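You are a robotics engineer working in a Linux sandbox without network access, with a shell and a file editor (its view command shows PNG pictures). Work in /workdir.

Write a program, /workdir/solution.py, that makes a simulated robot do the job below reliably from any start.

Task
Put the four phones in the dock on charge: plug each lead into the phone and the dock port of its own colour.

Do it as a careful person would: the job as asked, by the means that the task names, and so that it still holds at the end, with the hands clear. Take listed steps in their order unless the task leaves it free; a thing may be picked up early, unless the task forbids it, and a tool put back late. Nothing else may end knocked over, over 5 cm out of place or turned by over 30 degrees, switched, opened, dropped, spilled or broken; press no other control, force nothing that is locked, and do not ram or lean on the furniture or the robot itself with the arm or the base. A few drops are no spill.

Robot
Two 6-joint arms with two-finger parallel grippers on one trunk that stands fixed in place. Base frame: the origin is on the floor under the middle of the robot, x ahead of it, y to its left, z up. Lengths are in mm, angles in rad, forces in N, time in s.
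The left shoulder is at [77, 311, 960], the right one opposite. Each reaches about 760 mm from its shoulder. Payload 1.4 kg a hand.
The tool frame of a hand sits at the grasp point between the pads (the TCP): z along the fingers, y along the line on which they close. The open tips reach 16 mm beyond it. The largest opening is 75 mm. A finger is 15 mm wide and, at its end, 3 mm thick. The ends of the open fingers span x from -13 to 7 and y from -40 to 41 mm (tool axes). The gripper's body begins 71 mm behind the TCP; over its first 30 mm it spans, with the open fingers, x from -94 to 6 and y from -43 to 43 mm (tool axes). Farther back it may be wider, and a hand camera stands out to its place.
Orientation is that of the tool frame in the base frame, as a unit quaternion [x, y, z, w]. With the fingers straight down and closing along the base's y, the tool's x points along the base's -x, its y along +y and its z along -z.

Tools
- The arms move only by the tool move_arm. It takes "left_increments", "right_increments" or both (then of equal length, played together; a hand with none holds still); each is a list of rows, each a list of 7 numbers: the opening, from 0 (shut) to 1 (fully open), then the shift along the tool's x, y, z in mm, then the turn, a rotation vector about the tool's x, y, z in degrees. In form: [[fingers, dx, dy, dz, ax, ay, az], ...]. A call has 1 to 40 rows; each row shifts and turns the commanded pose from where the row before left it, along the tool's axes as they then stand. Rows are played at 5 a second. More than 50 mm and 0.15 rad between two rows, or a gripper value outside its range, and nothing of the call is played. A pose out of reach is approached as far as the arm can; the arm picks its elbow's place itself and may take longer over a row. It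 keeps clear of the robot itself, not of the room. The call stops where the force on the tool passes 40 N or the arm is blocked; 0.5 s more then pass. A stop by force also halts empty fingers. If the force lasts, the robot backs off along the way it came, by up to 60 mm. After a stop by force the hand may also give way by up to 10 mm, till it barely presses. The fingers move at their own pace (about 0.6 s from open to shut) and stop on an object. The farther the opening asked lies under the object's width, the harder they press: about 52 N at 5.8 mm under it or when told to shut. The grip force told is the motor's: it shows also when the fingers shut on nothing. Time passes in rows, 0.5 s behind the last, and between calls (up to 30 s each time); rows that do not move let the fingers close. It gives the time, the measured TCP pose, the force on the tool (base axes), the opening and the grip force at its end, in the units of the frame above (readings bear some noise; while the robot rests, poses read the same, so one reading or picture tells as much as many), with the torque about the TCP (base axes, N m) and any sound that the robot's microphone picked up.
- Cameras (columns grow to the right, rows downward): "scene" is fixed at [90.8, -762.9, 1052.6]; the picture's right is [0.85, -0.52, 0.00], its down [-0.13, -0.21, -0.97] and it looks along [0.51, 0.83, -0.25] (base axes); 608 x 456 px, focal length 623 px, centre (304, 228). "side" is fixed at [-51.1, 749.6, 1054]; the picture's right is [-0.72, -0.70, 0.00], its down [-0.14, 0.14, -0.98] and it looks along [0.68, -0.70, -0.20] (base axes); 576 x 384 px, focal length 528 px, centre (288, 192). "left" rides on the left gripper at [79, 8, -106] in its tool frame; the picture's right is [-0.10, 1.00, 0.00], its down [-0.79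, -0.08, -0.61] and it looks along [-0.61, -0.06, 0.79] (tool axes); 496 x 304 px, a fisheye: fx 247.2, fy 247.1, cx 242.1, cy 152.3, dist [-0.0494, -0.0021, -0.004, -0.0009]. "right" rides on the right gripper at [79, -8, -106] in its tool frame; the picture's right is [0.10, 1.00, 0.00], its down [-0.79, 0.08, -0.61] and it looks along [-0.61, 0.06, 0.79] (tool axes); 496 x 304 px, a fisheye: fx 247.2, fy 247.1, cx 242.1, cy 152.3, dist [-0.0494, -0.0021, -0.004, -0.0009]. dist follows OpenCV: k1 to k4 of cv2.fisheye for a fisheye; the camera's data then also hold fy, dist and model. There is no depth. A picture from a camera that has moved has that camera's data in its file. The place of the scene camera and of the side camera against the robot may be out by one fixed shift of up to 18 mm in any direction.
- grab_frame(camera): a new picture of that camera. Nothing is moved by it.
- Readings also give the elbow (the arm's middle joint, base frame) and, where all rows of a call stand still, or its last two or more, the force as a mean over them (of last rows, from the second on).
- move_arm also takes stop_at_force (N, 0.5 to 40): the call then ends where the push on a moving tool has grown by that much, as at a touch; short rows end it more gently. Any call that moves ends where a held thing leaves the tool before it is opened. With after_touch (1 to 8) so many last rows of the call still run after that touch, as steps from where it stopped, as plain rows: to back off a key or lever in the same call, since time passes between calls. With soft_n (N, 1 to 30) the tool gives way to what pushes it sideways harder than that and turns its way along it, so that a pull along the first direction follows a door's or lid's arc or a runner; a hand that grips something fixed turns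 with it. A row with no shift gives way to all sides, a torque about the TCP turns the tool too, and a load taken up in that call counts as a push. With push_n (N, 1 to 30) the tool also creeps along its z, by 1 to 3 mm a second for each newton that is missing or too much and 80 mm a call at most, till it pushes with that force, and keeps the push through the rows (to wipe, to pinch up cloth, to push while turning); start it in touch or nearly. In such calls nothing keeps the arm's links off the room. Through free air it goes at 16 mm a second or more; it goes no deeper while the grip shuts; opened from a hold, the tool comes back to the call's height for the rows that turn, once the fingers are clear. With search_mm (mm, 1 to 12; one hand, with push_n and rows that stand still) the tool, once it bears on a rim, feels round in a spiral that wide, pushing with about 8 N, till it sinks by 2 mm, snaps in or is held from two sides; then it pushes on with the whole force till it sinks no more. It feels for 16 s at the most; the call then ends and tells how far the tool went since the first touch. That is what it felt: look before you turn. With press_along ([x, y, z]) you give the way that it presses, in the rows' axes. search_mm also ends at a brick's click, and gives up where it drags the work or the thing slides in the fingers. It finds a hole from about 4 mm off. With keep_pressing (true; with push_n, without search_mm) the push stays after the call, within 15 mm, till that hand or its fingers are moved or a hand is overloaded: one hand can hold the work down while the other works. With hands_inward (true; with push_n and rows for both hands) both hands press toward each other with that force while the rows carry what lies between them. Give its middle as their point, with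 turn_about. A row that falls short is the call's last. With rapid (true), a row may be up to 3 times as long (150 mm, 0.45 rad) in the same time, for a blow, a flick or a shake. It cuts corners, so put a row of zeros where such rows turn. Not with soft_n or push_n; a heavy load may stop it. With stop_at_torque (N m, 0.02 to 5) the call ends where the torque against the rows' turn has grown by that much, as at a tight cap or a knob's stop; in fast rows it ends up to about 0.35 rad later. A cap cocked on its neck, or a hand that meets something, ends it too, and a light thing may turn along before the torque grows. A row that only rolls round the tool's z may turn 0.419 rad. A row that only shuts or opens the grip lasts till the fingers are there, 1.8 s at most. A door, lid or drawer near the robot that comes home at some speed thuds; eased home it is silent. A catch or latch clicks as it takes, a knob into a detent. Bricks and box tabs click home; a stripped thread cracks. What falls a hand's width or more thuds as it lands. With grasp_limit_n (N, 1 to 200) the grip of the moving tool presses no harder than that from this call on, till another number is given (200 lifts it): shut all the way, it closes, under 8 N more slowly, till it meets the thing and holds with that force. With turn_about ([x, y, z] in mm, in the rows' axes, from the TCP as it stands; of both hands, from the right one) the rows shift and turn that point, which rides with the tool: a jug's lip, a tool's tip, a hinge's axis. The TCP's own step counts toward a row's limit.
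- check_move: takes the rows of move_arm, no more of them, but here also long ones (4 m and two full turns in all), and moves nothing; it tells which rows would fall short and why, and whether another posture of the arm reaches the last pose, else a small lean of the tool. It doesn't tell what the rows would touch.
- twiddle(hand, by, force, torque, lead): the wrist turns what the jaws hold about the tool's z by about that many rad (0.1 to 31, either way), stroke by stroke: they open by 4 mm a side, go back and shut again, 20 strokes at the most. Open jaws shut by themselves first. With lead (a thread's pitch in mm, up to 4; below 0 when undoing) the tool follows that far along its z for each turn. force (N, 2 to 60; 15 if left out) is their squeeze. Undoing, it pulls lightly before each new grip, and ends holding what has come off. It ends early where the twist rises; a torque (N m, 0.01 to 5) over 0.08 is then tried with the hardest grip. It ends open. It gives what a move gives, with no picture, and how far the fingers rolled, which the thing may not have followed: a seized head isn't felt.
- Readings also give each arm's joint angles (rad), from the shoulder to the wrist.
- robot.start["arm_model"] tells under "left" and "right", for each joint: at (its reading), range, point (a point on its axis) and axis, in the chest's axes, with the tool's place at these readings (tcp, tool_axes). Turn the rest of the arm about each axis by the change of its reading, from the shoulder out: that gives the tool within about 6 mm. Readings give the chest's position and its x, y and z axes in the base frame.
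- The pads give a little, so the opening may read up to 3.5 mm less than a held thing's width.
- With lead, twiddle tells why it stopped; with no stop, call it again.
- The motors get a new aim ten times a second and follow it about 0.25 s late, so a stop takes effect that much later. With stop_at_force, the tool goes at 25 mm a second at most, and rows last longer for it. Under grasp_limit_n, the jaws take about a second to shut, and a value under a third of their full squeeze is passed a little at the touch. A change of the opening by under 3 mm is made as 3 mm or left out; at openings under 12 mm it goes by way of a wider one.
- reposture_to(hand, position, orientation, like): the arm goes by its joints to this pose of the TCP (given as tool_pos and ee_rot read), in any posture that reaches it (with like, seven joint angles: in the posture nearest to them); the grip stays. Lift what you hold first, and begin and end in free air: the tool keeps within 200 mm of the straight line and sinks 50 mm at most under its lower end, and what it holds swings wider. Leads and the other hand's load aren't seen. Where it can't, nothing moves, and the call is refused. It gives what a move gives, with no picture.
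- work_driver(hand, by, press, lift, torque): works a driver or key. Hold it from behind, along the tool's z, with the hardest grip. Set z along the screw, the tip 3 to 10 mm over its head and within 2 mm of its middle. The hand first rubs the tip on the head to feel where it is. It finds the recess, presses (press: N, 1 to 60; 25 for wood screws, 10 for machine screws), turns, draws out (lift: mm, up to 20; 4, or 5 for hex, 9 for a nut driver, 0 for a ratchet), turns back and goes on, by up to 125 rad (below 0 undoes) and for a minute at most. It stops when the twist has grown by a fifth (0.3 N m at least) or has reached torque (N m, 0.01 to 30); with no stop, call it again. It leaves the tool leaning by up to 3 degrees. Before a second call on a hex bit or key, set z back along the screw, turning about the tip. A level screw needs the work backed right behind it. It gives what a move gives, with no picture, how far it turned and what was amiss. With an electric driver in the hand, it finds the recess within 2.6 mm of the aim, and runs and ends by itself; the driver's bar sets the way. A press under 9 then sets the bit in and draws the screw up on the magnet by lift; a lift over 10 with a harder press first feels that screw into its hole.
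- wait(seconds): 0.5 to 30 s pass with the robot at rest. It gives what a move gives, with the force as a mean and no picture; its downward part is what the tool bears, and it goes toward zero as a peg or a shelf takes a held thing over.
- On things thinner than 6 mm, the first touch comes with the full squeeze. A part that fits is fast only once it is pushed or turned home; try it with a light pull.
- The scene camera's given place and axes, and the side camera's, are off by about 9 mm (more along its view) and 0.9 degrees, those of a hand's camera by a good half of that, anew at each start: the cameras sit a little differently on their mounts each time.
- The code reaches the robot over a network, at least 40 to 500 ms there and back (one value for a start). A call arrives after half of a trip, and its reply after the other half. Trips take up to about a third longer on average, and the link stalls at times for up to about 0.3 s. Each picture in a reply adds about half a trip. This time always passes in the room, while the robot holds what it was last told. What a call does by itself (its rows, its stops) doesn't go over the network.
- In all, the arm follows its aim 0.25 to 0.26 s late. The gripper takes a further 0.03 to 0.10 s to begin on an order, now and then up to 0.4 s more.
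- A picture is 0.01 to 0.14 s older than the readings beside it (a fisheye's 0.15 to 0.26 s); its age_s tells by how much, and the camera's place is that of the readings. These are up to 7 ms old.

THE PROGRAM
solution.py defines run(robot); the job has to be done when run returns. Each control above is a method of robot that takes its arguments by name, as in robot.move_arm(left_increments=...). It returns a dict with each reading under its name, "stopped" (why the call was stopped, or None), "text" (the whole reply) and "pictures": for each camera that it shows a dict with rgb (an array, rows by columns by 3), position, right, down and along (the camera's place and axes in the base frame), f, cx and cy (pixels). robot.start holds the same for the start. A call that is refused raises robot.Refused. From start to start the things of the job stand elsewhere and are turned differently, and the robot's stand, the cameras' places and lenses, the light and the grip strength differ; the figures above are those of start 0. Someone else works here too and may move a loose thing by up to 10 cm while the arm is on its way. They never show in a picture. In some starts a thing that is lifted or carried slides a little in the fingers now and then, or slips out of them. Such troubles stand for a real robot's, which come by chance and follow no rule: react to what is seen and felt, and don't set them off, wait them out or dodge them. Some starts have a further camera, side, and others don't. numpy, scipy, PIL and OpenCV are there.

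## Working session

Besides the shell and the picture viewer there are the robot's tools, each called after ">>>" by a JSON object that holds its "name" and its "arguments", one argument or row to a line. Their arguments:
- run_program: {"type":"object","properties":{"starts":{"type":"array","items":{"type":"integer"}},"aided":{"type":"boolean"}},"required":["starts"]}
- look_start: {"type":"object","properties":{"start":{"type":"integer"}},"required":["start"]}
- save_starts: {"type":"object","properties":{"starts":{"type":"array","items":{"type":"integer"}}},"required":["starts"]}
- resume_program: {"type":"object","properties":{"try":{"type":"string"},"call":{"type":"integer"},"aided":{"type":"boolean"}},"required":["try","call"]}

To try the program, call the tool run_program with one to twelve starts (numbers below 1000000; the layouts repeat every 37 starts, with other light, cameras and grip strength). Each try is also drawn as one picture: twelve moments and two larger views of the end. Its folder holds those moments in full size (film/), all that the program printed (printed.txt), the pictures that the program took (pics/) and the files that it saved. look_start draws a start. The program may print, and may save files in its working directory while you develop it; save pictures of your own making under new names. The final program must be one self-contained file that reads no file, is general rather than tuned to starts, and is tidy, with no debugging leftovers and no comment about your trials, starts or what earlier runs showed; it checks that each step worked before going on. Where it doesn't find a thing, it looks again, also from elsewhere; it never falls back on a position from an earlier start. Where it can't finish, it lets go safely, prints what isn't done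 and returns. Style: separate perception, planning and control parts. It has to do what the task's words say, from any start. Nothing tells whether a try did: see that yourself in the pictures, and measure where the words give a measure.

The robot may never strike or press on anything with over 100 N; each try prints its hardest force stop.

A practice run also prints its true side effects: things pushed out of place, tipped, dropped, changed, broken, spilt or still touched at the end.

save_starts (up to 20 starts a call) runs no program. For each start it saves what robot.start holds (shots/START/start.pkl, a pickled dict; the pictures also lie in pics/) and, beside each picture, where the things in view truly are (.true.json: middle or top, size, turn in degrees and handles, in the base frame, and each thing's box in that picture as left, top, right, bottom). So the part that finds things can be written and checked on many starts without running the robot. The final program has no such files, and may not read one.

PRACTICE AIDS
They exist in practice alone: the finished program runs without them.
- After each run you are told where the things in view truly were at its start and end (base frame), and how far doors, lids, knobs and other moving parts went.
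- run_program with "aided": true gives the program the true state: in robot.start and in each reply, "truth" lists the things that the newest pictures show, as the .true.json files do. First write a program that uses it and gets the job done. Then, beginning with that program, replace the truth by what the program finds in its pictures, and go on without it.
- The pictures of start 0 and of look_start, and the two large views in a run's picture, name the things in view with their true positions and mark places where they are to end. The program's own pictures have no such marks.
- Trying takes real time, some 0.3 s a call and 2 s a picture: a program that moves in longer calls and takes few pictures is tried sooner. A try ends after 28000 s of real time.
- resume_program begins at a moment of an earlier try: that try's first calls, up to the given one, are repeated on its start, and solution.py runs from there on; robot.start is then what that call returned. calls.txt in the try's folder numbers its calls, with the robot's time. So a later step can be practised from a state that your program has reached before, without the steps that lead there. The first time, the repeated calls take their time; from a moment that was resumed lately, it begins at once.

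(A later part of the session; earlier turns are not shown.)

```bash
cd /workdir; cat src/d_planning.py
```

```text
# ======================================================================================
# Planning
# ======================================================================================

TRAVEL_HEIGHT = 105.0
HOVER_HEIGHT = 28.0
SHOVE_HEIGHT, SLIDE_HEIGHT = 3.0, 12.0
DRAG_HEIGHTS = (22.0, 42.0, 72.0)
CORD_WIDTH, CORD_OPENING = 4.0, 16.0
# The fingers must lean back far enough to clear the dock's front when the plug is home.
GRIP_TILTS = {WIDE: (30, 26, 23), SLIM: (30, 24, 18, 12)}
# Other leans fit into tighter places, but serve only to shift the plug.
SHIFT_TILTS, SHIFT_ROLLS = (18, 30, 6, -8, 40), (0, 9, -9, 17, -17)
# The bench's edge runs straight across before the robot; things are set down no farther than this before the dock's middle.
BENCH_MARGIN = 78.0

# A way to go on with a lying plug: take it to plug it in, or move it by its body, by a pinch on its
# cord or by a hook in the cord's bend. It holds the hand's pose on the bench, its opening and, for a move, the poses after that.
PLUG_IN, SHIFT, PULL, HOOK = "plug in", "shift", "pull", "hook"
Grip = namedtuple("Grip", "kind plug hand opening way", defaults=(None,))


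def route(start, end):
    """Hand poses that lead up, across and down from one pose to another."""
    if np.linalg.norm(start[:2, 3] - end[:2, 3]) < 30:
        return [end]
    return [at_height(pose, TRAVEL_HEIGHT) for pose in (start, end) if pose[2, 3] < TRAVEL_HEIGHT - 5] + [end]


@functools.lru_cache(maxsize=None)
def hand_hull(opening):
    """Points on the outside of the fingers and of the camera, in the hand frame."""
    points = [(72, 0, -122) + 26 * unit(np.array(way, float)) for way in itertools.product((-1, 0, 1), repeat=3)]
    for depth in np.arange(0, 75, 3.0):
        far, thick = (np.interp(depth, -FINGER_SECTIONS[:, 0], FINGER_SECTIONS[:, k]) for k in (1, 2))
        points += [(share * far, side * (opening / 2 + out * thick), -depth) for side in (1, -1)
                   for share, out in ((0, 0), (0, 0.5), (0, 1), (0.25, 1), (0.5, 1), (0.75, 0.5), (1, 0), (0.5, 0))]
    return np.array(points)


def plug_hull(shape, pose):
    """Points on the outside of a plug."""
    body = itertools.product((-shape.length, 0), (shape.width / 2, -shape.width / 2), (shape.height / 2, -shape.height / 2))
    tip = itertools.product((shape.tip,), (shape.width / 3, -shape.width / 3), (2, -2))
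    return carry(pose, [*body, *tip])


def loaded_hull(shape, held, opening):
    """Points on the outside of the hand and of the plug in it."""
    return np.vstack([hand_hull(opening), plug_hull(shape, held)])


def sweep(hands, points):
    """Where points of the hand get to on a way through these poses."""
    moves = [(start, untwist(invert(start) @ end)) for start, end in zip(hands, hands[1:])]
    return np.vstack([carry(start @ twist(share * move), points) for start, move in moves for share in np.linspace(0, 1, 20)])


def clearance(points, boxes):
    """The least distance of points from boxes and from the room under them."""
    gaps = [np.maximum(0, np.maximum(np.r_[low[:2], -np.inf] - points, points - high)) for low, high in boxes]
    return min((np.linalg.norm(gap, axis=-1).min() for gap in gaps), default=np.inf)


def is_crowded(bench, paint, site, width, opening):
    """Whether other cord lies where the fingers come down and close on a thing of this width."""
    zone = np.array([[x, side * y, 0] for x in range(-3, 13, 2) for y in np.arange(width / 2, opening / 2 + 4) for side in (1, -1)])
    shown = bench.at(carry(site, zone))
    shown[np.abs(zone[:, 1]) < width / 2 + 5, paint] = 0
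    return (shown * (shown > 0.2)).sum(axis=1).mean() > 0.03


def grip_site(pose, shape):
    """Where the fingertips' corner takes a plug: low, just ahead of its rear."""
    return flat(pose @ level(4 - shape.length, 0, 0), pose[2, 3] - shape.height / 2)


def holding(shape, tilt):
    """The pose of a plug in a hand that took it as planned."""
    return invert(hand_at(grip_site(np.eye(4), shape), tilt))


def before_port(port, shape, gap):
    """The pose of a plug whose tip is this far from its port."""
    return shifted(port, (-shape.tip - gap, 0, 0))


def port_approach(shape, port, tilt, gap):
    """The pose of a hand that holds a plug as planned, this far before its port."""
    return before_port(port, shape, gap) @ invert(holding(shape, tilt))


def serves(arm, shape, port):
    """Whether an arm reaches far enough to push a plug home."""
    return arm.spans(shifted(port @ invert(holding(shape, GRIP_TILTS[shape][0])), 5 * X_AXIS))


def plan_room(arms):
    """How far the dock has to go back for the hands to fit between it and the robot; arms are given by slot."""
    fitting = {}
    for distance in (0, 10, 20, 30):
        hands = [(arm, port_approach(WIDE, port_pose(slot, WIDE), GRIP_TILTS[WIDE][0], gap - distance))
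                 for slot, arm in enumerate(arms) for gap in (5, 16)]
        fitting[distance] = sum(arm.can_reach(*route(arm.hand, hand)) for arm, hand in hands)
        if fitting[distance] == len(hands):
            break
    return max(fitting, key=fitting.get)


def plan_grip(arm, plug, port, fussy):
    """A grip on a lying plug that serves to plug it into its port, or None."""
    site = flat(grip_site(plug.pose, plug.shape))
    openings = [opening for opening in (plug.shape.width + 14, plug.shape.width + 9)
                if not (fussy and is_crowded(plug.bench, plug.paint, site, plug.shape.width, opening))]
    for gap, tilt in itertools.product((10, 4), GRIP_TILTS[plug.shape]):
        hand = hand_at(site, tilt)
        fitting = [opening for opening in openings if clearance(carry(hand, hand_hull(opening)), arm.dock.boxes()) > 2.5]
        if fitting and arm.spans(port @ invert(holding(plug.shape, tilt))) \
                and arm.can_reach(*route(arm.hand, hand), *route(hand, port_approach(plug.shape, port, tilt, gap))):
            return Grip(PLUG_IN, plug, hand, fitting[0])
    return None


def follow_plug(arm, grip, plug):
    """The same grip on its plug as that is seen now; None if the plug is far from where the grip was planned."""
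    if plug is None or apart(plug.pose, grip.plug.pose) > 10 or abs(heading(invert(plug.pose) @ grip.plug.pose)) > 15:
        return None
    hand = flat(plug.pose) @ invert(flat(grip.plug.pose)) @ grip.hand
    if clearance(carry(hand, hand_hull(grip.opening)), arm.dock.boxes()) < 1 or not arm.can_reach(hand):
        return None
    return grip._replace(plug=plug, hand=hand)


def tight_hands(arm, plug, sites, width, opening, fussy):
    """A few hand poses on the bench, at these sites, that keep clear of the dock; the roomy and plain ones first."""
    hull, options = hand_hull(opening), []
    for index, site in enumerate(sites):
        if fussy and is_crowded(plug.bench, plug.paint, site, width, opening):
            continue
        for tilt, roll in itertools.product(SHIFT_TILTS, SHIFT_ROLLS):
            hand = hand_at(site, tilt, roll)
            hand = shifted(hand, -carry(hand, hull)[:, 2].min() * Z_AXIS)
            room = clearance(carry(hand, hull), arm.dock.boxes())
            if room > 2.5:
                options.append((index / len(sites) + abs(roll) / 9 + (tilt > 30) - min(room, 6.5) / 2, hand))
    hands = (hand for _, hand in sorted(options, key=lambda option: option[0]) if arm.spans(shifted(hand, 10 * X_AXIS)))
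    return itertools.islice((hand for hand in itertools.islice(hands, 25) if arm.can_reach(*route(arm.hand, hand))), 3)


def retaking(shape, spot):
    return spot @ invert(holding(shape, GRIP_TILTS[shape][1]))


def is_over_bench(arm, hand):
    return (arm.calibration.dock[:3, :3] @ hand[:3, 3])[0] > -BENCH_MARGIN


def is_easy(arm, shape, spot):
    """Whether a plug that lies here can be taken for plugging in with room and reach to spare."""
    hand = retaking(shape, spot)
    return is_over_bench(arm, hand) and clearance(carry(hand, hand_hull(shape.width + 9)), arm.dock.boxes()) > 8 \
        and arm.spans(shifted(hand, 25 * X_AXIS))


def low_way(arm, hand, end, hull, heights):
    """Hand poses that lead past the dock to an end pose, at the first of these heights that serves; or None."""
    boxes = arm.dock.boxes()
    margin = min(2, clearance(carry(hand, hull), boxes) - 0.5)
    step = end[:3, 3] - hand[:3, 3]
    for height, turns in itertools.product(heights, ([], [shifted(hand, min(0, step[0]) * X_AXIS)], [shifted(hand, step * Y_AXIS)])):
        way = [at_height(pose, end[2, 3] + height) for pose in (hand, *turns, end)] + [end]
        if clearance(sweep([hand] + way, hull), boxes) > margin:
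            return way if arm.can_reach(*way) else None
    return None


def way_to_spot(arm, taker, shape, hand, end, spot, hull, heights):
    """A low way to an end pose; None unless the plug is then easy for the taker to take at its spot."""
    way = is_over_bench(arm, end) and is_easy(taker, shape, spot) and low_way(arm, hand, end, hull, heights)
    return way if way and (taker is not arm or arm.can_reach(*way, shifted(retaking(shape, spot), -8 * X_AXIS))) else None


def free_steps(plug, others, fussy):
    """Shifts along the bench, the shortest first, that take a plug neither across nor onto its
    lead's other end and, if fussy, not onto other leads."""
    zone = carry(plug.pose, [[x, y, 0] for x in range(-30, 10, 3) for y in range(-18, 19, 3)])
    strands = np.array([carry(other.pose, -x * X_AXIS) for other in others for x in range(-10, 130, 5)]).reshape(-1, 1, 3)
    steps = [np.array([x, y, 0.0]) for x in range(-195, 31, 15) for y in range(-90, 91, 15) if np.hypot(x, y) > 20]
    for step in sorted(steps, key=np.linalg.norm):
        covered = np.vstack([zone + step, middle_of(plug) + np.outer(np.linspace(0, 1, 40), step)])
        if np.all(np.linalg.norm((strands - covered)[..., :2], axis=-1) > 4) \
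                and not (fussy and np.delete(plug.bench.at(zone + step), plug.paint, axis=1).sum(axis=1).mean() > 0.02):
            yield step


def plan_shift(arm, taker, plug, others, fussy):
    """A grip on a plug's body, from either end, and a way to a spot where it is easier to take; or None.

    A plug that lies too near the dock is shoved away from it so low that the fingers push its neighbours aside.
    """
    shape, opening = plug.shape, plug.shape.width + 9
    lying = flat(plug.pose, shape.height / 2)
    sites = [flat(lying @ level(x, 0, 0, turn)) for x, turn in ((4 - shape.length, 0), (-12, 0), (-4, 180), (12 - shape.length, 180))]
    shoves = [] if is_easy(arm, shape, lying) else [(x, y * np.sign(lying[1, 3]), 0) for x in (0, -20, -40) for y in range(10, 36, 5)]
    steps = [(step, SHOVE_HEIGHT) for step in shoves] + [(step, SLIDE_HEIGHT) for step in free_steps(plug, others, fussy)]
    for hand in tight_hands(arm, plug, sites, shape.width, opening, fussy):
        held = invert(hand) @ lying
        for limit, (step, height) in itertools.product((55, 25), steps):
            spot = level(*lying[:3, 3] + step, np.clip(heading(lying), -limit, limit))
            way = way_to_spot(arm, taker, shape, hand, spot @ invert(held), spot, loaded_hull(shape, held, opening), [height])
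            if way:
                return Grip(SHIFT, plug, hand, opening, way)
    return None


def plan_draw(arm, taker, plug, others, fussy, kind):
    """A pinch on a plug's cord or a hook in its bend, and a way that draws the plug to where it is easier to take; or None."""
    lying = flat(plug.pose, plug.shape.height / 2)
    cord = plug.bench.follow_cord(plug.paint, plug.pose, plug.shape)
    if kind == PULL:
        sites = [site for site in cord[2:18:2] if abs(heading(invert(lying) @ site)) < 40]
        width, opening, height, slack = CORD_WIDTH, CORD_OPENING, SLIDE_HEIGHT, 20
    else:
        sites, width, opening, height, slack = hook_sites(arm, lying, cord), 0, 0, 0, 35
    steps = [step for step in free_steps(plug, others, fussy) if unit(step) @ lying[:3, 0] < -0.65]
    for hand in tight_hands(arm, plug, sites, width, opening, fussy):
        for step in steps:
            end = shifted(hand, step + slack * unit(step))
            way = way_to_spot(arm, taker, plug.shape, hand, end, shifted(lying, step), hand_hull(opening), [height])
            if way:
                return Grip(kind, plug, hand, opening, way)
    return None


def hook_sites(arm, lying, cord):
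    """Sites just inside the bend of the cord that leads from a lying plug; none if it does not turn back."""
    points = carry(invert(lying), [site[:3, 3] for site in cord])
    bend = points[points[:, 0] < points[:, 0].min() + 6]
    if points[-1, 0] < bend[:, 0].max() + 10:
        return []
    inside = carry(lying, bend.mean(axis=0) + 14 * X_AXIS)
    return [level(*inside[:2], 0, yaw) for yaw in (heading(lying), bearing(arm.shoulder, inside))]


def plan_comb(arm, slot, shape):
    """Hand poses that run shut fingers along the cord of a plugged plug, so that the lead's
    other end comes out beside the dock; or None."""
    port_y = port_pose(slot, shape)[1, 3]
    side = np.sign(port_y)
    boxes = DOCK_BOXES + arm.dock.plug_boxes(cord=4) + arm.dock.plug_boxes(cord=45, but=(slot, shape))
    for x, tilt in itertools.product((-46, -52, -58, -64), (30, 23)):
        way = [hand_pose(point, 0, tilt) for point in
               ((x, port_y - side * 30, 0), (x, side * (DOCK_HALF_WIDTH + 35), 0), (20, port_y + side * 300, 0))]
        if clearance(sweep(way, hand_hull(0)), boxes) > 3 and arm.can_reach(*route(arm.hand, way[0]), *way[1:]):
            return way
    return None


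def plan_rest(arm, shape, held, port):
    """Hand poses that lay the held plug down where it is easy to take again: aside of its port, so that
    its cord lies slack, or else close by."""
    hand, hull, side = arm.hand, loaded_hull(shape, held, shape.width + 10), np.sign(port[1, 3])
    steps = sorted(itertools.product((0, -15, -30), side * np.arange(-45, 241, 15)), key=np.linalg.norm)
    spots = [shifted(at_height(hand @ held, shape.height / 2), (x, y, 0)) for x, y in steps]
    if hand[0, 3] < 20 and abs(hand[1, 3]) < DOCK_HALF_WIDTH + 60:
        spots[:0] = [level(x, port[1, 3] + side * y, shape.height / 2, side * np.sign(y) * yaw)
                     for y in (90, 120, 150, -90) for x in (-50, -38, -20, 0) for yaw in (55, 70)]
    ways = (way_to_spot(arm, arm, shape, hand, at_height(spot @ invert(held), 0), spot, hull,
                        (max(hand[2, 3], SLIDE_HEIGHT), DRAG_HEIGHTS[-1])) for spot in spots)
    return next(filter(None, ways), [at_height(hand, SLIDE_HEIGHT), at_height(hand, 0)])


def port_views(sign, port_y):
    """Hand poses from which the camera looks steeply down on a plugged plug."""
    return [hand_pose((x, port_y + sign * y, z), 0, tilt) for x, y, z, tilt in ((-10, 0, 115, -15), (-10, 30, 115, -5), (-20, -20, 130, -15))]


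def survey_poses(port_y, tethered):
    """Hand poses from which to look for a lead, the likeliest first."""
    sign = np.sign(port_y)
    front = [(-20, port_y + sign * 30, 140, -15), (-20, sign * 240, 140, -15), (-70, port_y - sign * 40, 170, -15)]
    side = [(35, sign * 280, 150, 0), (110, sign * 235, 150, 10), (110, sign * 340, 150, 10), (0, sign * 400, 170, -10),
            (190, sign * 190, 150, 20), (190, sign * 300, 170, 20), (110, sign * 440, 170, 10)]
    return [hand_pose((x, y, z), 0, tilt) for x, y, z, tilt in (front + side if tethered else side[:3] + front[:2] + side[3:])]


def drag_way(pose, goal, sign, height, yaw, swing):
    """Poses of a plug, low over the bench, from where it lay around the dock's corner to a goal.

    Swinging wide of the corner keeps the lead's other plug clear of it.
    """
    way = [at_height(pose, height)]
    lane = sign * (DOCK_HALF_WIDTH + 65)
    x, y = pose[:2, 3]
    if x > -5:
        way += [level(min(x, max(x - 30, DOCK_DEPTH + 40)), sign * max(sign * y, sign * lane), height, yaw),
                level(goal[0, 3] - swing, lane, height, yaw / 2), level(goal[0, 3] - swing, goal[1, 3], height)]
    return way + [at_height(goal, height), goal]


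def plan_carry(arm, shape, held, port):
    """Hand poses that bring the held plug near its port, to where the plain front of the dock is
    behind it as the camera sees it."""
    hull, plug, side = loaded_hull(shape, held, shape.width), arm.hand @ held, np.sign(port[1, 3])
    asides = [(0, side * y, 0) for y in (41, -41)] if shape is WIDE else [(0, 0, -18)]
    yaws, swings = (np.clip(heading(plug), -30, 30), 0), (30, 15, 0) if plug[0, 3] > -5 else (0,)
    for aside, height, gap, yaw, swing in itertools.product(asides + [(0, 0, 55)], DRAG_HEIGHTS, (14, 9, 5), yaws, swings):
        stop = shifted(before_port(port, shape, gap), aside)
        way = [pose @ invert(held) for pose in drag_way(plug, stop, side, height, yaw, swing)]
        onward = way + [before_port(port, shape, 5) @ invert(held)]
        if clearance(sweep(onward, hull), arm.dock.boxes()) > 2 and clearance(sweep(way, hull), arm.dock.plug_boxes(cord=45)) > 7 \
                and arm.can_reach(*onward):
            return way
    raise Trouble("there is no way to the port")


def can_plug_in(arm, shape, held, port):
    """Whether the hand can bring a plug home as it holds it."""
    way = [before_port(port, shape, 5) @ invert(held), port @ invert(held)]
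    return clearance(carry(way[1], hand_hull(shape.width)), DOCK_BOXES) > 0 and arm.can_reach(*way)


def hold_poses(arm, port_y):
    """Hand poses that press a rail of the dock down without being in the other hand's way."""
    poses = []
    for y in sorted((y for y in RAILS_Y if arm.sign * (y - port_y) > 120), key=lambda y: abs(abs(y - port_y) - 170)):
        yaw = bearing(arm.shoulder, (70, y))
        poses += [hand_pose((x, y, RAIL_TOP), turn, tilt) for x, turn, tilt in ((70, 0, 10), (70, yaw, 22), (50, yaw, 35), (40, yaw, 45))]
    return poses
```

```bash
cd /workdir; cat src/e_control.py
```

```text
# ======================================================================================
# Control
# ======================================================================================

HOLD_FORCE = 23.0
# Force and pitch of the pushes on a plug, one after another; the last ones rock a plug that jams.
STRAIGHT_PUSHES = ((6, 0), (10, 0), (13, 0), (15, 0), (17, 0), (19, 0), (21, 0))
ROCKING_PUSHES = ((20, 4), (20, -4), (22, 8), (22, -8), (23, 0))
# A tip that has not gone on into its port at this force stands on the rim.
ENTRY_FORCE = 17
# A hand that is seen this far beyond home has slid along the plug; one that is only felt so far beyond it drives the dock away.
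SLIP_LIMIT, GIVE_LIMIT = 4.0, 12.0
AIM_OFFSETS = ((0, -0.3), (0, -1.5), (0, 1.2), (1.5, -0.3), (-1.5, -0.3))
# A hand that touches the bench lies about this much higher than the camera makes it.
TOUCH_HEIGHT = 1.0
# How far the fingertips give way for each newton across them, unseen by the motors.
HAND_GIVE = 0.3


class Arm:
    """One arm with its gripper and camera, moved by true hand poses in the dock frame."""

    def __init__(self, robot, side, dock):
        self.robot, self.side, self.dock = robot, side, dock
        self.sign = 1 if side == "left" else -1
        self.chain = Chain(robot.start, side)
        self.calibration = Calibration(self.chain, level(0, 0, BENCH_HEIGHT))
        self.partner = self.sighting = self.load = self.braced = None
        self.opening, self.adrift = FULL_OPENING, False
        self.note(robot.start)
        self.command = self.read
        self.mount = self.given_mount = invert(self.read) @ Picture(robot.start["pictures"][side]).read_pose

    def note(self, reply):
        tool = frame(Rotation.from_quat(reply[self.side + "_ee_rot"]).as_matrix(), reply[self.side + "_tool_pos"])
        self.read = tool @ frame(origin=TIP_CORNER)
        self.posture = list(reply[self.side + "_joint angles"])
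        self.angles = self.chain.inverse(self.read, np.array(self.posture)[Chain.JOINTS])[0]
        self.width = reply[self.side + "_gripper_width"]
        self.force = np.array(reply[self.side + "_force"])

    @property
    def hand(self):
        return self.calibration.hand(self.angles)

    @property
    def shoulder(self):
        return carry(invert(self.calibration.dock), self.chain.points[0])

    @property
    def camera(self):
        return self.hand @ self.mount

    def reading_for(self, hand):
        return self.chain.forward(self.calibration.angles(hand, self.angles)[0])[0]

    def rows_through(self, readings, speed=None):
        """Rows that ease from pose to pose; without a speed, one long row for each."""
        rows, to_tool, angles = [], frame(origin=-TIP_CORNER), self.chain.inverse(self.command, self.angles)[0]
        for start, end in zip([self.command] + readings, readings):
            move = untwist(invert(start @ to_tool) @ end @ to_tool)
            before, angles = angles, self.chain.inverse(end, angles)[0]
            length = max(np.linalg.norm(move[:3]), 6 * np.linalg.norm(move[3:]), 300 * np.abs(angles - before).max())
            count = 1 + int(8 * length / speed) if speed else 1
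            shift = move[:3]
            for share in np.diff(-np.cos(np.linspace(0, np.pi, count + 1)) / 2):
                rows.append([self.opening / FULL_OPENING, *(share * shift).tolist(), *(share * move[3:]).tolist()])
                shift = shift @ twist([0, 0, 0, *share * move[3:]])[:3, :3]
        return rows

    def play(self, readings, speed=60, rest=2):
        """Send the arm through poses as its motors read them, then let it come to rest."""
        rows = self.rows_through(readings, speed) + [[self.opening / FULL_OPENING] + [0.0] * 6] * rest
        for first in range(0, len(rows), 40):
            before = self.read
            reply = self.robot.move_arm(**{self.side + "_increments": rows[first:first + 40]})
            self.note(reply)
            self.dock.hear(reply)
            moved = untwist(invert(before) @ self.read)
            self.calibration.travel(np.linalg.norm(moved[:3]) + 3 * np.linalg.norm(moved[3:]))
            if reply["stopped"] or "out of reach" in reply["text"]:
                for arm in (self, self.partner) if reply["stopped"] else (self,):
                    arm.note(reply)
                    arm.command, arm.adrift = arm.read, True
                raise Trouble(f"the {self.side} arm was held up")
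        if readings:
            self.command = readings[-1]

    def anchor(self):
        """After a stop the commanded pose is only roughly known: set it anew, in free air."""
        if self.adrift:
            self.command, self.adrift = self.read, False
            tool = self.command @ frame(origin=-TIP_CORNER)
            self.note(self.robot.reposture_to(hand=self.side, position=tool[:3, 3].tolist(), like=self.posture,
                                              orientation=Rotation.from_matrix(tool[:3, :3]).as_quat().tolist()))

    def move(self, *hands, speed=100):
        """Go through poses in free air; part of the lag that is left is allowed for from then on."""
        self.play([self.reading_for(hand) for hand in hands], speed, rest=4)
        self.command = shifted(self.command, (self.read[:3, 3] - self.command[:3, 3]) / 2)

    def rise(self):
        """Lift a low hand straight up, leaning it otherwise on the way if the arm needs that."""
        if self.hand[2, 3] < TRAVEL_HEIGHT - 10:
            tops = [at_height(self.hand, TRAVEL_HEIGHT) @ twist([0, 0, 0, 0, turn, 0]) for turn in (0, 10, -10, 20, -20)]
            self.move(next((top for top in tops if self.can_reach(top)), tops[0]), speed=230)

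    def fly(self, hand, opening):
        """Go up, across and down to a pose; the fingers open wide only well above the things."""
        if opening > self.opening + 10:
            self.rise()
        self.opening = opening
        self.move(*route(self.hand, hand), speed=230)

    def spans(self, hand):
        """Whether the joints get to a pose with the elbow still bent and none at its end."""
        angles, miss = self.calibration.angles(hand, self.angles)
        return miss < 0.5 and angles[2] > 0.3 and np.abs(angles[:, None] - self.chain.limits).min() > 0.06

    def can_reach(self, *hands):
        """Whether the arm gets through these poses without meeting the robot itself."""
        if not all(self.spans(hand) for hand in hands):
            return False
        rows = self.rows_through([self.reading_for(hand) for hand in hands])
        return "fall short" not in self.robot.check_move(**{self.side + "_increments": rows})["text"]

    def fly_near(self, hand):
        """Go with open fingers to a high pose, or as near to it as the arm gets with ease."""
        self.rise()
        easy = (self.shoulder + (330, -self.sign * 40, 0) - hand[:3, 3]) * (1, 1, 0)
        for share, lean in sorted(itertools.product(np.arange(0, 1, 0.08), range(0, 31, 3)), key=lambda way: way[0] + way[1] / 40):
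            nearer = shifted(hand, share * easy) @ twist([0, 0, 0, 0, -lean, 0])
            if self.spans(shifted(nearer, (20, 0, 0))) and self.can_reach(*route(self.hand, nearer)):
                return self.fly(nearer, FULL_OPENING)
        raise Trouble(f"the {self.side} arm has no way to go")

    def brace(self):
        """Before bearing on something, note the command and by how much the joints trail it."""
        self.braced = self.command, self.chain.inverse(self.command, self.angles)[0] - self.angles

    def press(self, hand, force, point=(0, 0, 0)):
        """Bear with a force at a point of the hand, which is to have this pose under it.

        The joints are springs: each is aimed on by its unloaded lag and by its share of the load.
        """
        force = self.calibration.dock[:3, :3] @ force
        load = self.chain.forward(self.angles)[1].T @ np.r_[force, np.cross(self.read[:3, :3] @ point, force)]
        aim = self.calibration.angles(hand, self.angles)[0] + self.braced[1] + load / Chain.STIFFNESS
        self.play([self.chain.forward(aim)[0]])

    def ease_off(self, shift):
        """If the arm bears on something, take it back to where it was braced, and on by a shift."""
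        if self.braced:
            command, self.braced = self.braced[0], None
            self.calibration.loosen_dock(1.5)
            self.play([shifted(command, self.calibration.dock[:3, :3] @ shift)], speed=50)

    def set_opening(self, opening):
        self.opening, self.load = opening, None
        self.play([], rest=3)

    def settle(self, hand, point=(0, 0, 0), tolerance=(1.0, 1.0, 1.0), tries=5):
        """Work off the joints' lag until a point of the hand is where this pose puts it, or meets something."""
        free = self.force
        for _ in range(tries):
            miss = carry(hand, point) - carry(self.hand, point)
            there = np.all(np.abs(miss) < tolerance) and np.linalg.norm(untwist(invert(hand) @ self.hand)[3:]) < 1.2
            if there or np.linalg.norm(self.force - free) > 14:
                return
            self.play([self.reading_for(hand) @ invert(self.read) @ self.command], rest=1)

    def photograph(self):
        reply = self.robot.grab_frame(camera=self.side)
        self.dock.hear(reply)
        picture = Picture(reply["pictures"][self.side])
        picture.hide_fingers(invert(self.mount), self.width)
        if self.load is not None:
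            picture.hide(carry(invert(self.mount), self.load))
        return picture

    def look(self, play=0.5):
        """Take a picture; if it shows the dock, learn from it where the hand is."""
        self.calibration.loosen(play)
        picture, hand = self.photograph(), self.hand
        self.sighting = fit_dock(picture, hand, self.mount, self.calibration.doubt(self.angles),
                                 self.dock.paints, self.dock.plug_boxes())
        if self.sighting:
            self.calibration.absorb(self.angles, hand @ twist(self.sighting.values), self.sighting.information)
        return picture


def locate_dock(arm):
    """Find the dock and where the camera sits on the hand, and calibrate the arm on both."""
    pictures = []
    for x, y, z, yaw, tilt in ((330, 90, 200, 0, 15), (330, -20, 220, 0, 20), (380, 120, 200, -10, 25), (300, 200, 240, -15, 10)):
        arm.calibration = Calibration(arm.chain, level(0, 0, BENCH_HEIGHT))
        arm.fly_near(hand_pose((x, arm.sign * y, z), arm.sign * yaw, tilt))
        found = search_dock(arm.photograph(), arm.read @ arm.mount)
        if found is None:
            continue
        arm.calibration = Calibration(arm.chain, found[0])
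        mount = None
        while mount is None and len(pictures) < 6:
            arm.fly_near(hand_pose((20 - 15 * len(pictures), arm.sign * (300 + 20 * len(pictures)), 130), 0, 0))
            pictures.append(arm.photograph())
            mount = find_camera_mount(pictures, arm.given_mount)
        if mount is None:
            break
        arm.mount, arm.dock.paints = mount, found[1]
        sightings = 0
        for x, y, z, yaw, tilt in ((-30, 100, 150, 0, 5), (-20, 30, 130, 0, 15), (-10, 60, 105, 20, 25), (-15, 190, 105, -25, 10)):
            arm.fly_near(hand_pose((x, arm.sign * y, z), arm.sign * yaw, tilt))
            arm.look()
            sightings += arm.sighting is not None
        if sightings >= 3 and arm.sighting:
            return
        pictures = pictures[-1:]
    raise Trouble(f"the {arm.side} camera did not find the dock")


def park(arm):
    """Take the load off the hand, lift it straight up and take it aside."""
    arm.ease_off(2 * X_AXIS)
    aside = hand_pose((20, arm.sign * max(300, arm.sign * arm.shoulder[1]), 150), 0, 5)
    if apart(arm.hand, aside) > 20:
        arm.fly_near(aside)
    arm.anchor()


def push_dock(arm, touching, way, distance):
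    """Slide the dock with shut fingers that meet it at this pose, pushing no harder than it takes."""
    before = shifted(touching, -7 * way)
    if not arm.can_reach(*route(arm.hand, before)):
        raise Trouble("there is no room to push the dock")
    arm.fly(at_height(before, 75), 0)
    sight_dock(arm)
    arm.move(before, speed=60)
    arm.brace()
    force, lift, gone = 2.0, 0.0, -7.0
    while gone - HAND_GIVE * force < distance - 2 and force < 30:
        rise = np.clip(arm.hand[2, 3] - touching[2, 3], -4, 10)
        arm.press(shifted(touching, (gone + 2) * way + rise * Z_AXIS), force * way + lift * Z_AXIS)
        step = (arm.hand - touching)[:3, 3] @ way - gone
        gone += step
        force += 2.0 * (step < 1.5) - 1.0 * (step > 3.5)
        # A hand that bears down on the dock would make it stick and then lurch.
        lift = np.clip(lift + 0.5 * (arm.force[2] + 2), -5, 16)
    arm.ease_off((gone - HAND_GIVE * force) * way)
    park(arm)


def touch_bench(arm, hand):
    """Lower the fingertips from a little above this pose till they stand lightly on the bench."""
    above = shifted(hand, 6 * Z_AXIS)
    arm.move(above, speed=60)
    arm.settle(above)
    lag, free = invert(arm.read) @ arm.command, arm.force[2]
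    for height in np.arange(2.0, -15, -2.0):
        before = arm.hand[2, 3]
        arm.play([arm.reading_for(shifted(hand, height * Z_AXIS)) @ lag], rest=1)
        behind, sunk, push = arm.hand[2, 3] - height, before - arm.hand[2, 3], arm.force[2] - free
        if (behind > 2.6 and sunk < 1.2) or (behind > 1 and push > 10):
            if push > 8:
                arm.play([arm.reading_for(at_height(hand, arm.hand[2, 3] - 0.5)) @ lag], rest=1)
            return
    raise Trouble("the fingers did not meet the bench")


def pick_up(arm, grip):
    """Take a lying plug from just above it. Returns its pose in the hand."""
    shape, paint, pose = grip.plug.shape, grip.plug.paint, grip.plug.pose
    stance = invert(flat(pose)) @ grip.hand
    hand = flat(pose) @ level(-2.5, 0, 0) @ stance
    for tries_left in (2, 1, 0):
        touch_bench(arm, hand)
        picture = arm.look()
        pose = at_height(pose, arm.hand[2, 3] - hand[2, 3] - TOUCH_HEIGHT + shape.height / 2)
        refined = refine_plug(picture, arm.camera, shape, paint, pose)
        if refined is not None:
            pose = refined
        elif paint_shown(picture, arm.camera, shape, paint, pose) < 0.5:
            raise Trouble("the plug is not between the fingers")
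        hand = flat(pose) @ stance
        miss = (arm.hand[:3, 3] - hand[:3, 3]) @ flat(pose)[:3, :3]
        if (abs(miss[0]) < 2 and abs(miss[1]) < 3) or not tries_left:
            break
        arm.move(shifted(arm.hand, 6 * Z_AXIS), speed=60)
    # The closing pads turn the plug in line with them and draw it to their middle.
    bench = flat(arm.hand, arm.hand[2, 3] - hand[2, 3] - TOUCH_HEIGHT) @ invert(flat(stance))
    held = invert(arm.hand) @ bench @ level(-miss[0], 0, shape.height / 2)
    close_on(arm, shape, held, play=1.8 if grip.kind == PLUG_IN else 6.0)
    return held


def close_on(arm, shape, held, play=1.8):
    """Shut the fingers on a plug; open them again unless they feel its width."""
    opening = arm.opening
    arm.set_opening(0)
    width = arm.width
    if abs(width - (shape.width - 1.2)) > play:
        arm.set_opening(opening)
        raise Trouble(f"the grip closed to {width:.1f} mm on the {shape.name} plug")
    arm.load = plug_hull(shape, held)


def pinch_cord(arm, grip):
    """Take the cord of a lying plug from just above it."""
    site = flat(grip.hand)
    found = BenchMap(arm.look(), arm.camera, arm.dock.boxes(), site[:3, 3], 50).cord_near(grip.plug.paint, site)
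    if found is None:
        raise Trouble("the cord is not where it was")
    hand = found @ invert(site) @ grip.hand
    if clearance(carry(hand, hand_hull(grip.opening)), arm.dock.boxes()) < 1:
        raise Trouble("the cord lies too near the dock")
    touch_bench(arm, hand)
    arm.set_opening(0)


def put_down(arm, way):
    """Set down what the fingers hold at the end of a way, and lift them clear of it."""
    try:
        arm.move(*way[:-1])
        touch_bench(arm, way[-1])
    finally:
        arm.set_opening(arm.width + 10)
        arm.move(shifted(arm.hand, HOVER_HEIGHT * Z_AXIS))


def rake(arm, way):
    """From just above the first pose of a way, draw the shut fingertips lightly over the bench."""
    arm.look()
    touch_bench(arm, way[0])
    lag, rise = invert(arm.read) @ arm.command, (arm.hand[2, 3] - way[0][2, 3]) * Z_AXIS
    arm.play([arm.reading_for(shifted(hand, rise)) @ lag for hand in way[1:]], speed=80)
    arm.move(shifted(arm.hand, HOVER_HEIGHT * Z_AXIS))


def check_hold(arm, shape):
    if arm.width < shape.width - 4:
        raise Trouble("the plug slipped out of the fingers")


def sight_dock(arm):
    """A picture that shows the dock where it is expected."""
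    for play in (0.5, 2.0):
        picture = arm.look(play)
        if arm.sighting:
            return picture
    raise Trouble("the dock is not where it was")


def examine_plug(arm, shape, paint, held, port):
    """The pose that a plug has in the hand now, after it was taken as held."""
    check_hold(arm, shape)
    now = find_held_plug(arm.look(), arm.mount, shape, paint, held)
    if now is None:
        raise Trouble("the plug does not show between the fingers")
    if np.linalg.norm(untwist(invert(held) @ now)[3:]) > 15 or not can_plug_in(arm, shape, now, port):
        raise Trouble("the plug has tipped in the fingers")
    arm.load = plug_hull(shape, now)
    return now


def hold_dock(arm, port_y):
    """Press the dock down with shut fingers, so that it stays put while a plug is pushed in."""
    hand = next((pose for pose in hold_poses(arm, port_y) if arm.can_reach(*route(arm.hand, pose))), None)
    if hand is None:
        raise Trouble("the other hand cannot reach the dock to hold it")
    above = shifted(hand, 16 * Z_AXIS)
    arm.fly(above, 0)
    arm.look()
    arm.settle(above, tolerance=(3, 1, 3))
    arm.brace()
    for share in (0, 0.5, 1):
        arm.press(at_height(hand, min(RAIL_TOP, arm.hand[2, 3])), -share * HOLD_FORCE * Z_AXIS)
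    if arm.force[2] < HOLD_FORCE / 3:
        raise Trouble("the holding hand does not bear on the dock")


def line_up(arm, shape, held, aim):
    """Bring the tip of the held plug onto the axis of a port, then just before it.

    Returns False if it meets the dock too early, as a plug does that has slid forward in the fingers.
    """
    gap = max(5.0, -carry(arm.hand @ held, shape.tip * X_AXIS)[0])
    arm.move(*(before_port(aim, shape, distance) @ invert(held) for distance in (gap, 5.0)), speed=60)
    sight_dock(arm)
    goal = before_port(aim, shape, 2.0) @ invert(held)
    for _ in range(6):
        arm.settle(goal, carry(held, shape.tip * X_AXIS), (1.0, 0.4, 0.4), tries=3)
        check_hold(arm, shape)
        sight_dock(arm)
        miss = untwist(invert(aim) @ arm.hand @ held @ level(shape.tip + 2.0, 0, 0))
        if np.all(np.abs(miss) < (1.5, 0.6, 0.7, 1.5, 1.5, 1.5)):
            break
    return miss[0] > -2


def push_in(arm, shape, held, aim, pushes):
    """Creep along a port till the plug's tip meets something, push with growing force till it
    snaps home, then take the force off. Returns whether the tip went into the port."""
    tip, snaps = carry(held, shape.tip * X_AXIS), arm.dock.snaps

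    def depth():
        return carry(invert(aim) @ arm.hand, tip)[0]

    def hand_for(goal, pitch=0):
        return aim @ twist([0, 0, 0, 0, pitch, 0]) @ level(goal - shape.tip, 0, 0) @ invert(held)

    for goal in depth() + np.arange(1.5, 7, 1.5):
        arm.brace()
        depths = [depth()]
        arm.settle(hand_for(goal), tip, (0.6, 0.4, 0.4), tries=2)
        if depth() < goal - 1 or depth() > 3:
            break
    calibration, entered, trim = copy.deepcopy(arm.calibration), depth() > 4, np.zeros(3)
    with contextlib.suppress(Trouble):
        for force, pitch in pushes:
            if pitch and depths[-1] > shape.tip - 0.7:
                break
            arm.press(hand_for(np.clip(depths[-1], 0, shape.tip) + 1.5, pitch), force * X_AXIS + trim, tip)
            if arm.dock.snaps > snaps:
                break
            arm.look(1.5)
            if arm.sighting or depth() > shape.tip + GIVE_LIMIT:
                depths.append(depth())
                if depths[-1] > shape.tip + SLIP_LIMIT:
                    entered &= not arm.sighting
                    break
                entered |= depths[-1] > min(max(depths[1], 0) + 1.2, 4.5)
                if force >= ENTRY_FORCE and not entered:
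                    break
            # Make up for what the felt push lacks; a hand that bears upwards would tip the plug and jam it.
            lacking = force * X_AXIS + arm.force @ arm.calibration.dock[:3, :3]
            trim = np.clip(trim + 0.6 * (lacking - np.clip(lacking, -1.5, 1.5)), (0, 0, -10), (9, 0, 0))
    if arm.dock.snaps > snaps:
        entered, depths[1:] = True, [shape.tip]
    arm.calibration = calibration
    # The joints' friction leaves the fingers a little high when the load comes off.
    arm.ease_off((depths[-1] - depths[0] if entered else -2, 0, -1))
    return entered


def insert(arm, shape, paint, held, port):
    """Plug the held plug in, trying again a little aside where it meets the rim."""
    plain_view = arm.hand
    for y, z in AIM_OFFSETS:
        aim = shifted(port, (0, y, z))
        now = examine_plug(arm, shape, paint, held, port)
        if not line_up(arm, shape, now, aim):
            arm.move(before_port(aim, shape, 10) @ invert(now), plain_view, speed=60)
            break
        if push_in(arm, shape, now, aim, STRAIGHT_PUSHES + ROCKING_PUSHES):
            return
        arm.move(before_port(aim, shape, 5) @ invert(now), plain_view, speed=60)
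        arm.settle(plain_view, tolerance=(3, 5, 3), tries=2)
    raise Trouble("the plug would not go in")


def grasp_in_port(arm, shape, pose):
    """Take hold of a plug that stands part way in its port. Returns its pose in the hand."""
    held = holding(shape, GRIP_TILTS[shape][-1])
    hand = pose @ invert(held)
    for height in (60, 14):
        arm.fly(shifted(hand, height * Z_AXIS), shape.width + 8)
        arm.look()
    sight_dock(arm)
    arm.move(hand, speed=60)
    arm.settle(hand)
    close_on(arm, shape, held)
    return held
```

```bash
cd /workdir; wc src/*; head -c 29000 src/f_job.py
```

```text
  149   655  4928 src/a_head.py
  488  3518 27313 src/b_perception.py
  142   753  6496 src/c_model.py
  331  2528 17858 src/d_planning.py
  473  2697 22302 src/e_control.py
  279  1280 12203 src/f_job.py
 1862 11431 91100 total
# ======================================================================================
# The job
# ======================================================================================

# The inner leads go first, so that no plug is carried past the plugs of another lead.
SLOT_ORDER = (1, 0, 2, 3)
ROUNDS, TRIES_A_ROUND = 3, 10
# How far a dock that stands too near the robot may be pushed back.
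DOCK_LEEWAY = 25.0
# How far a plug may seem to stand out; more is allowed once it has been pressed home, as phones have some play.
HOME_TOLERANCE, LATCHED_TOLERANCE = 1.5, 3.2


class Job:
    """Each arm plugs in the leads on its side while the other holds the dock."""

    def __init__(self, robot):
        self.dock = Dock()
        self.left, self.right = Arm(robot, "left", self.dock), Arm(robot, "right", self.dock)
        self.left.partner, self.right.partner = self.right, self.left
        self.takers = {(slot, shape): self.own_arm(slot) for slot in range(4) for shape in (WIDE, SLIM)}
        self.plugged = set()
        self.tried, self.combs = [], 0

    def own_arm(self, slot):
        return self.left if DOCK_PORTS_Y[slot] > 0 else self.right

    def loose(self, slot):
        return [shape for shape in (WIDE, SLIM) if (slot, shape) not in self.plugged]

    def find_dock(self):
        for arm in (self.left, self.right):
            locate_dock(arm)
            park(arm)

    def make_room(self):
        home = self.left.calibration.dock
        for _ in range(2):
            distance = min(plan_room([self.own_arm(slot) for slot in range(4)]), DOCK_LEEWAY - apart(home, self.left.calibration.dock))
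            if distance < 8:
                return
            with self.attempt():
                push_dock(self.left, hand_pose((-12, 0, 25), 0, 30), X_AXIS, distance)
                self.find_dock()

    def get_ready(self):
        self.right.fly_near(hand_pose((330, -400, 230), 0, 10))
        self.find_dock()
        self.make_room()

    def share_out_ports(self):
        """A port that is out of its arm's reach goes to the other arm."""
        for (slot, shape), arm in self.takers.items():
            port = port_pose(slot, shape)
            if not serves(arm, shape, port) and serves(arm.partner, shape, port):
                self.takers[slot, shape] = arm.partner

    def look_for_lead(self, arm, slot, sightings, near=None):
        """Look ahead, or at a plug near the hand, and bring the sightings of a lead's lying plugs up to date.

        Returns the likeliest of them by shape.
        """
        picture = arm.look()
        middle, radius = (near.pose[:3, 3], 110) if near else (arm.camera[:3, 3] + 140 * X_AXIS, 260)
        bench = BenchMap(picture, arm.camera, self.dock.boxes(), middle, radius)
        seen = find_plugs(picture, arm.camera, bench, self.dock.paints[slot], self.loose(slot))
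        sightings[:] = merge_sightings(sightings, seen, bench)
        return {plug.shape: plug for plug in best_reading(sightings, lambda plug: plug.quality - 0.37 + 60 / plug.distance)}

    def grips(self, arm, slot, known, fussy):
        """The ways to go on with a lead's lying plugs, the best first; None for those that don't work.

        The plug next to the dock should go ahead: the other then trails without making a loop.
        A plug that is the other arm's to take is only brought within its reach.
        """
        plugs, movable = sorted(known.values(), key=lambda plug: abs(plug.pose[1, 3])), []
        for plug, uncrowded in itertools.product(plugs, (True, False) if fussy else (False,)):
            taker, port = self.takers[slot, plug.shape], port_pose(slot, plug.shape)
            if taker is arm:
                yield plan_grip(arm, plug, port, uncrowded)
                if not arm.can_reach(*route(arm.hand, port_approach(plug.shape, port, GRIP_TILTS[plug.shape][-1], 4))):
                    continue
            elif is_easy(taker, plug.shape, flat(plug.pose, plug.shape.height / 2)):
                return
            movable.append((arm, taker, plug, [other for other in plugs if other is not plug], uncrowded))
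            yield plan_shift(*movable[-1])
            yield plan_draw(*movable[-1], PULL)
        yield from (plan_draw(*move, HOOK) for move in movable)

    def is_worth_trying(self, grip):
        return grip is not None and sum(old.kind == grip.kind and coincide(old.plug, grip.plug) for old in self.tried) < 2

    def approach_lead(self, arm, slot, fussy):
        """Find a lead's loose plugs and hover over the best grip. Returns it, or None."""
        sightings, poses = [], survey_poses(DOCK_PORTS_Y[slot], len(self.loose(slot)) == 1)
        park(arm.partner)
        for pose in poses:
            arm.fly_near(pose)
            known = self.look_for_lead(arm, slot, sightings)
            for _ in range(5):
                if len(known) < len(self.loose(slot)) and pose is not poses[-1]:
                    break
                grip = next(filter(self.is_worth_trying, self.grips(arm, slot, known, fussy)), None)
                if grip is None:
                    return None
                arm.fly(shifted(grip.hand, HOVER_HEIGHT * Z_AXIS), grip.opening)
                if grip.kind in (PLUG_IN, SHIFT):
                    known = self.look_for_lead(arm, slot, sightings, grip.plug)
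                    grip = follow_plug(arm, grip, known.get(grip.plug.shape))
                if grip:
                    return grip
        return None

    def let_go_in_port(self, slot, shape):
        arm = self.takers[slot, shape]
        self.dock.occupied.add((slot, shape))
        arm.set_opening(shape.width + 8)
        park(arm.partner)
        arm.move(shifted(arm.hand, HOVER_HEIGHT * Z_AXIS), speed=60)

    def plug_in(self, slot, shape, held):
        arm, port, snaps = self.takers[slot, shape], port_pose(slot, shape), self.dock.snaps
        try:
            arm.move(*plan_carry(arm, shape, held, port))
            check_hold(arm, shape)
            hold_dock(arm.partner, port[1, 3])
            insert(arm, shape, self.dock.paints[slot], held, port)
        except Trouble:
            if arm.width > 2:
                put_down(arm, plan_rest(arm, shape, held, port))
            raise
        if self.dock.snaps > snaps:
            self.dock.latched.add((slot, shape))
        self.let_go_in_port(slot, shape)

    def push_home(self, slot, shape, out):
        """Push a plug home that stands out of its port by this much."""
        arm, port = self.takers[slot, shape], port_pose(slot, shape)
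        hold_dock(arm.partner, port[1, 3])
        try:
            push_in(arm, shape, grasp_in_port(arm, shape, shifted(port, -out * X_AXIS)), port, STRAIGHT_PUSHES)
            self.dock.latched.add((slot, shape))
        finally:
            self.let_go_in_port(slot, shape)

    def stand_out(self, slot, shape):
        """Look how far a plug stands out of its port: 0 if it is home, None if it is not seen in the port."""
        arm, port = self.takers[slot, shape], port_pose(slot, shape)
        tolerance, views = (LATCHED_TOLERANCE, 1) if (slot, shape) in self.dock.latched else (HOME_TOLERANCE, 2)
        outs, sighted = [], False
        park(arm.partner)
        for pose in port_views(arm.sign, port[1, 3]):
            arm.fly_near(pose)
            with contextlib.suppress(Trouble):
                picture, sighted = sight_dock(arm), True
                out = find_seated_plug(picture, invert(arm.sighting.pose), shape, self.dock.paints[slot], port)
                outs += [] if out is None else [out]
            if sum(out < tolerance for out in outs) >= views:
                return 0
        if not sighted:
            raise Trouble("the dock is not where it was")
        return max(np.median(outs), tolerance) if outs else None

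    def verify(self, slot, shape):
        """See whether a plug is home, and push it home if it stands out."""
        out = self.stand_out(slot, shape)
        self.plugged.discard((slot, shape))
        if out:
            self.push_home(slot, shape, out)
            out = self.stand_out(slot, shape)
        if out is None:
            self.dock.occupied.discard((slot, shape))
        elif out == 0:
            self.plugged.add((slot, shape))

    def verify_all(self):
        self.dock.popped = False
        for slot, shape in sorted(self.plugged):
            with self.attempt():
                self.verify(slot, shape)

    def recover(self):
        """Bring both hands clear, and find the dock anew if it has moved."""
        for arm in (self.left, self.right):
            park(arm)
        self.left.fly_near(hand_pose((-30, 100, 150), 0, 5))
        dock = self.left.calibration.dock
        self.left.look(2.0)
        sighted = self.left.sighting is not None
        park(self.left)
        if not sighted or apart(dock, self.left.calibration.dock) > 5:
            self.find_dock()

    @contextlib.contextmanager
    def attempt(self):
        """Tell of a step that goes wrong, and get ready to go on."""
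        try:
            yield
        except Trouble as trouble:
            print(f"Setback: {trouble}.")
            self.recover()

    def use(self, arm, slot, grip):
        """Do what a grip was planned for, from just above it."""
        self.tried.append(grip)
        if grip.kind == PLUG_IN:
            self.plug_in(slot, grip.plug.shape, pick_up(arm, grip))
            self.verify(slot, grip.plug.shape)
        elif grip.kind == HOOK:
            rake(arm, [grip.hand, *grip.way[1:-1]])
        else:
            (pick_up if grip.kind == SHIFT else pinch_cord)(arm, grip)
            put_down(arm, grip.way)

    def comb_out(self, slot):
        """Bring out the loose end of a lead whose other end is plugged in. Returns whether there was a way to."""
        arm = self.own_arm(slot)
        way = next((plan_comb(arm, slot, shape) for shape in (WIDE, SLIM) if (slot, shape) in self.plugged), None)
        if way is None or self.combs >= 2:
            return False
        self.combs += 1
        park(arm.partner)
        arm.fly(shifted(way[0], HOVER_HEIGHT * Z_AXIS), 0)
        rake(arm, way)
        return True

    def advance(self, slot, fussy):
        """Plug in one end of a lead, or move it so that this can be done. Returns whether there was a way to."""
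        for shape in self.loose(slot):
            if (slot, shape) in self.dock.occupied:
                self.verify(slot, shape)
                return True
        for arm in dict.fromkeys([self.own_arm(slot)] + [self.takers[slot, shape] for shape in self.loose(slot)]):
            grip = self.approach_lead(arm, slot, fussy)
            if grip:
                self.use(arm, slot, grip)
                return True
        return self.comb_out(slot)

    def connect(self, slot):
        """Plug in both ends of a lead, as far as that can be done now."""
        self.tried, self.combs, tries = [], 0, 0
        for _ in range(TRIES_A_ROUND):
            self.share_out_ports()
            if self.dock.popped:
                self.verify_all()
            loose = len(self.loose(slot))
            with self.attempt():
                if not loose or not self.advance(slot, tries < 2):
                    return
            tries = tries + 1 if len(self.loose(slot)) == loose else 0

    def work(self):
        self.get_ready()
        for _ in range(ROUNDS):
            for slot in SLOT_ORDER:
                self.connect(slot)
            self.verify_all()
            if len(self.plugged) == 8:
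                return

    def finish(self):
        """Take the hands clear and tell what is left undone."""
        for arm in (self.left, self.right):
            with contextlib.suppress(Trouble):
                park(arm)
        for slot in range(4):
            lead = f"the {COLOURS[self.dock.paints[slot]]} lead" if self.dock.paints else f"lead {slot + 1}"
            for shape in self.loose(slot):
                print(f"Not done: the {shape.name} plug of {lead} is not in its port.")


def run(robot):
    job = Job(robot)
    try:
        job.work()
    except (Trouble, robot.Refused) as trouble:
        print(f"Giving up: {trouble}.")
    job.finish()
```

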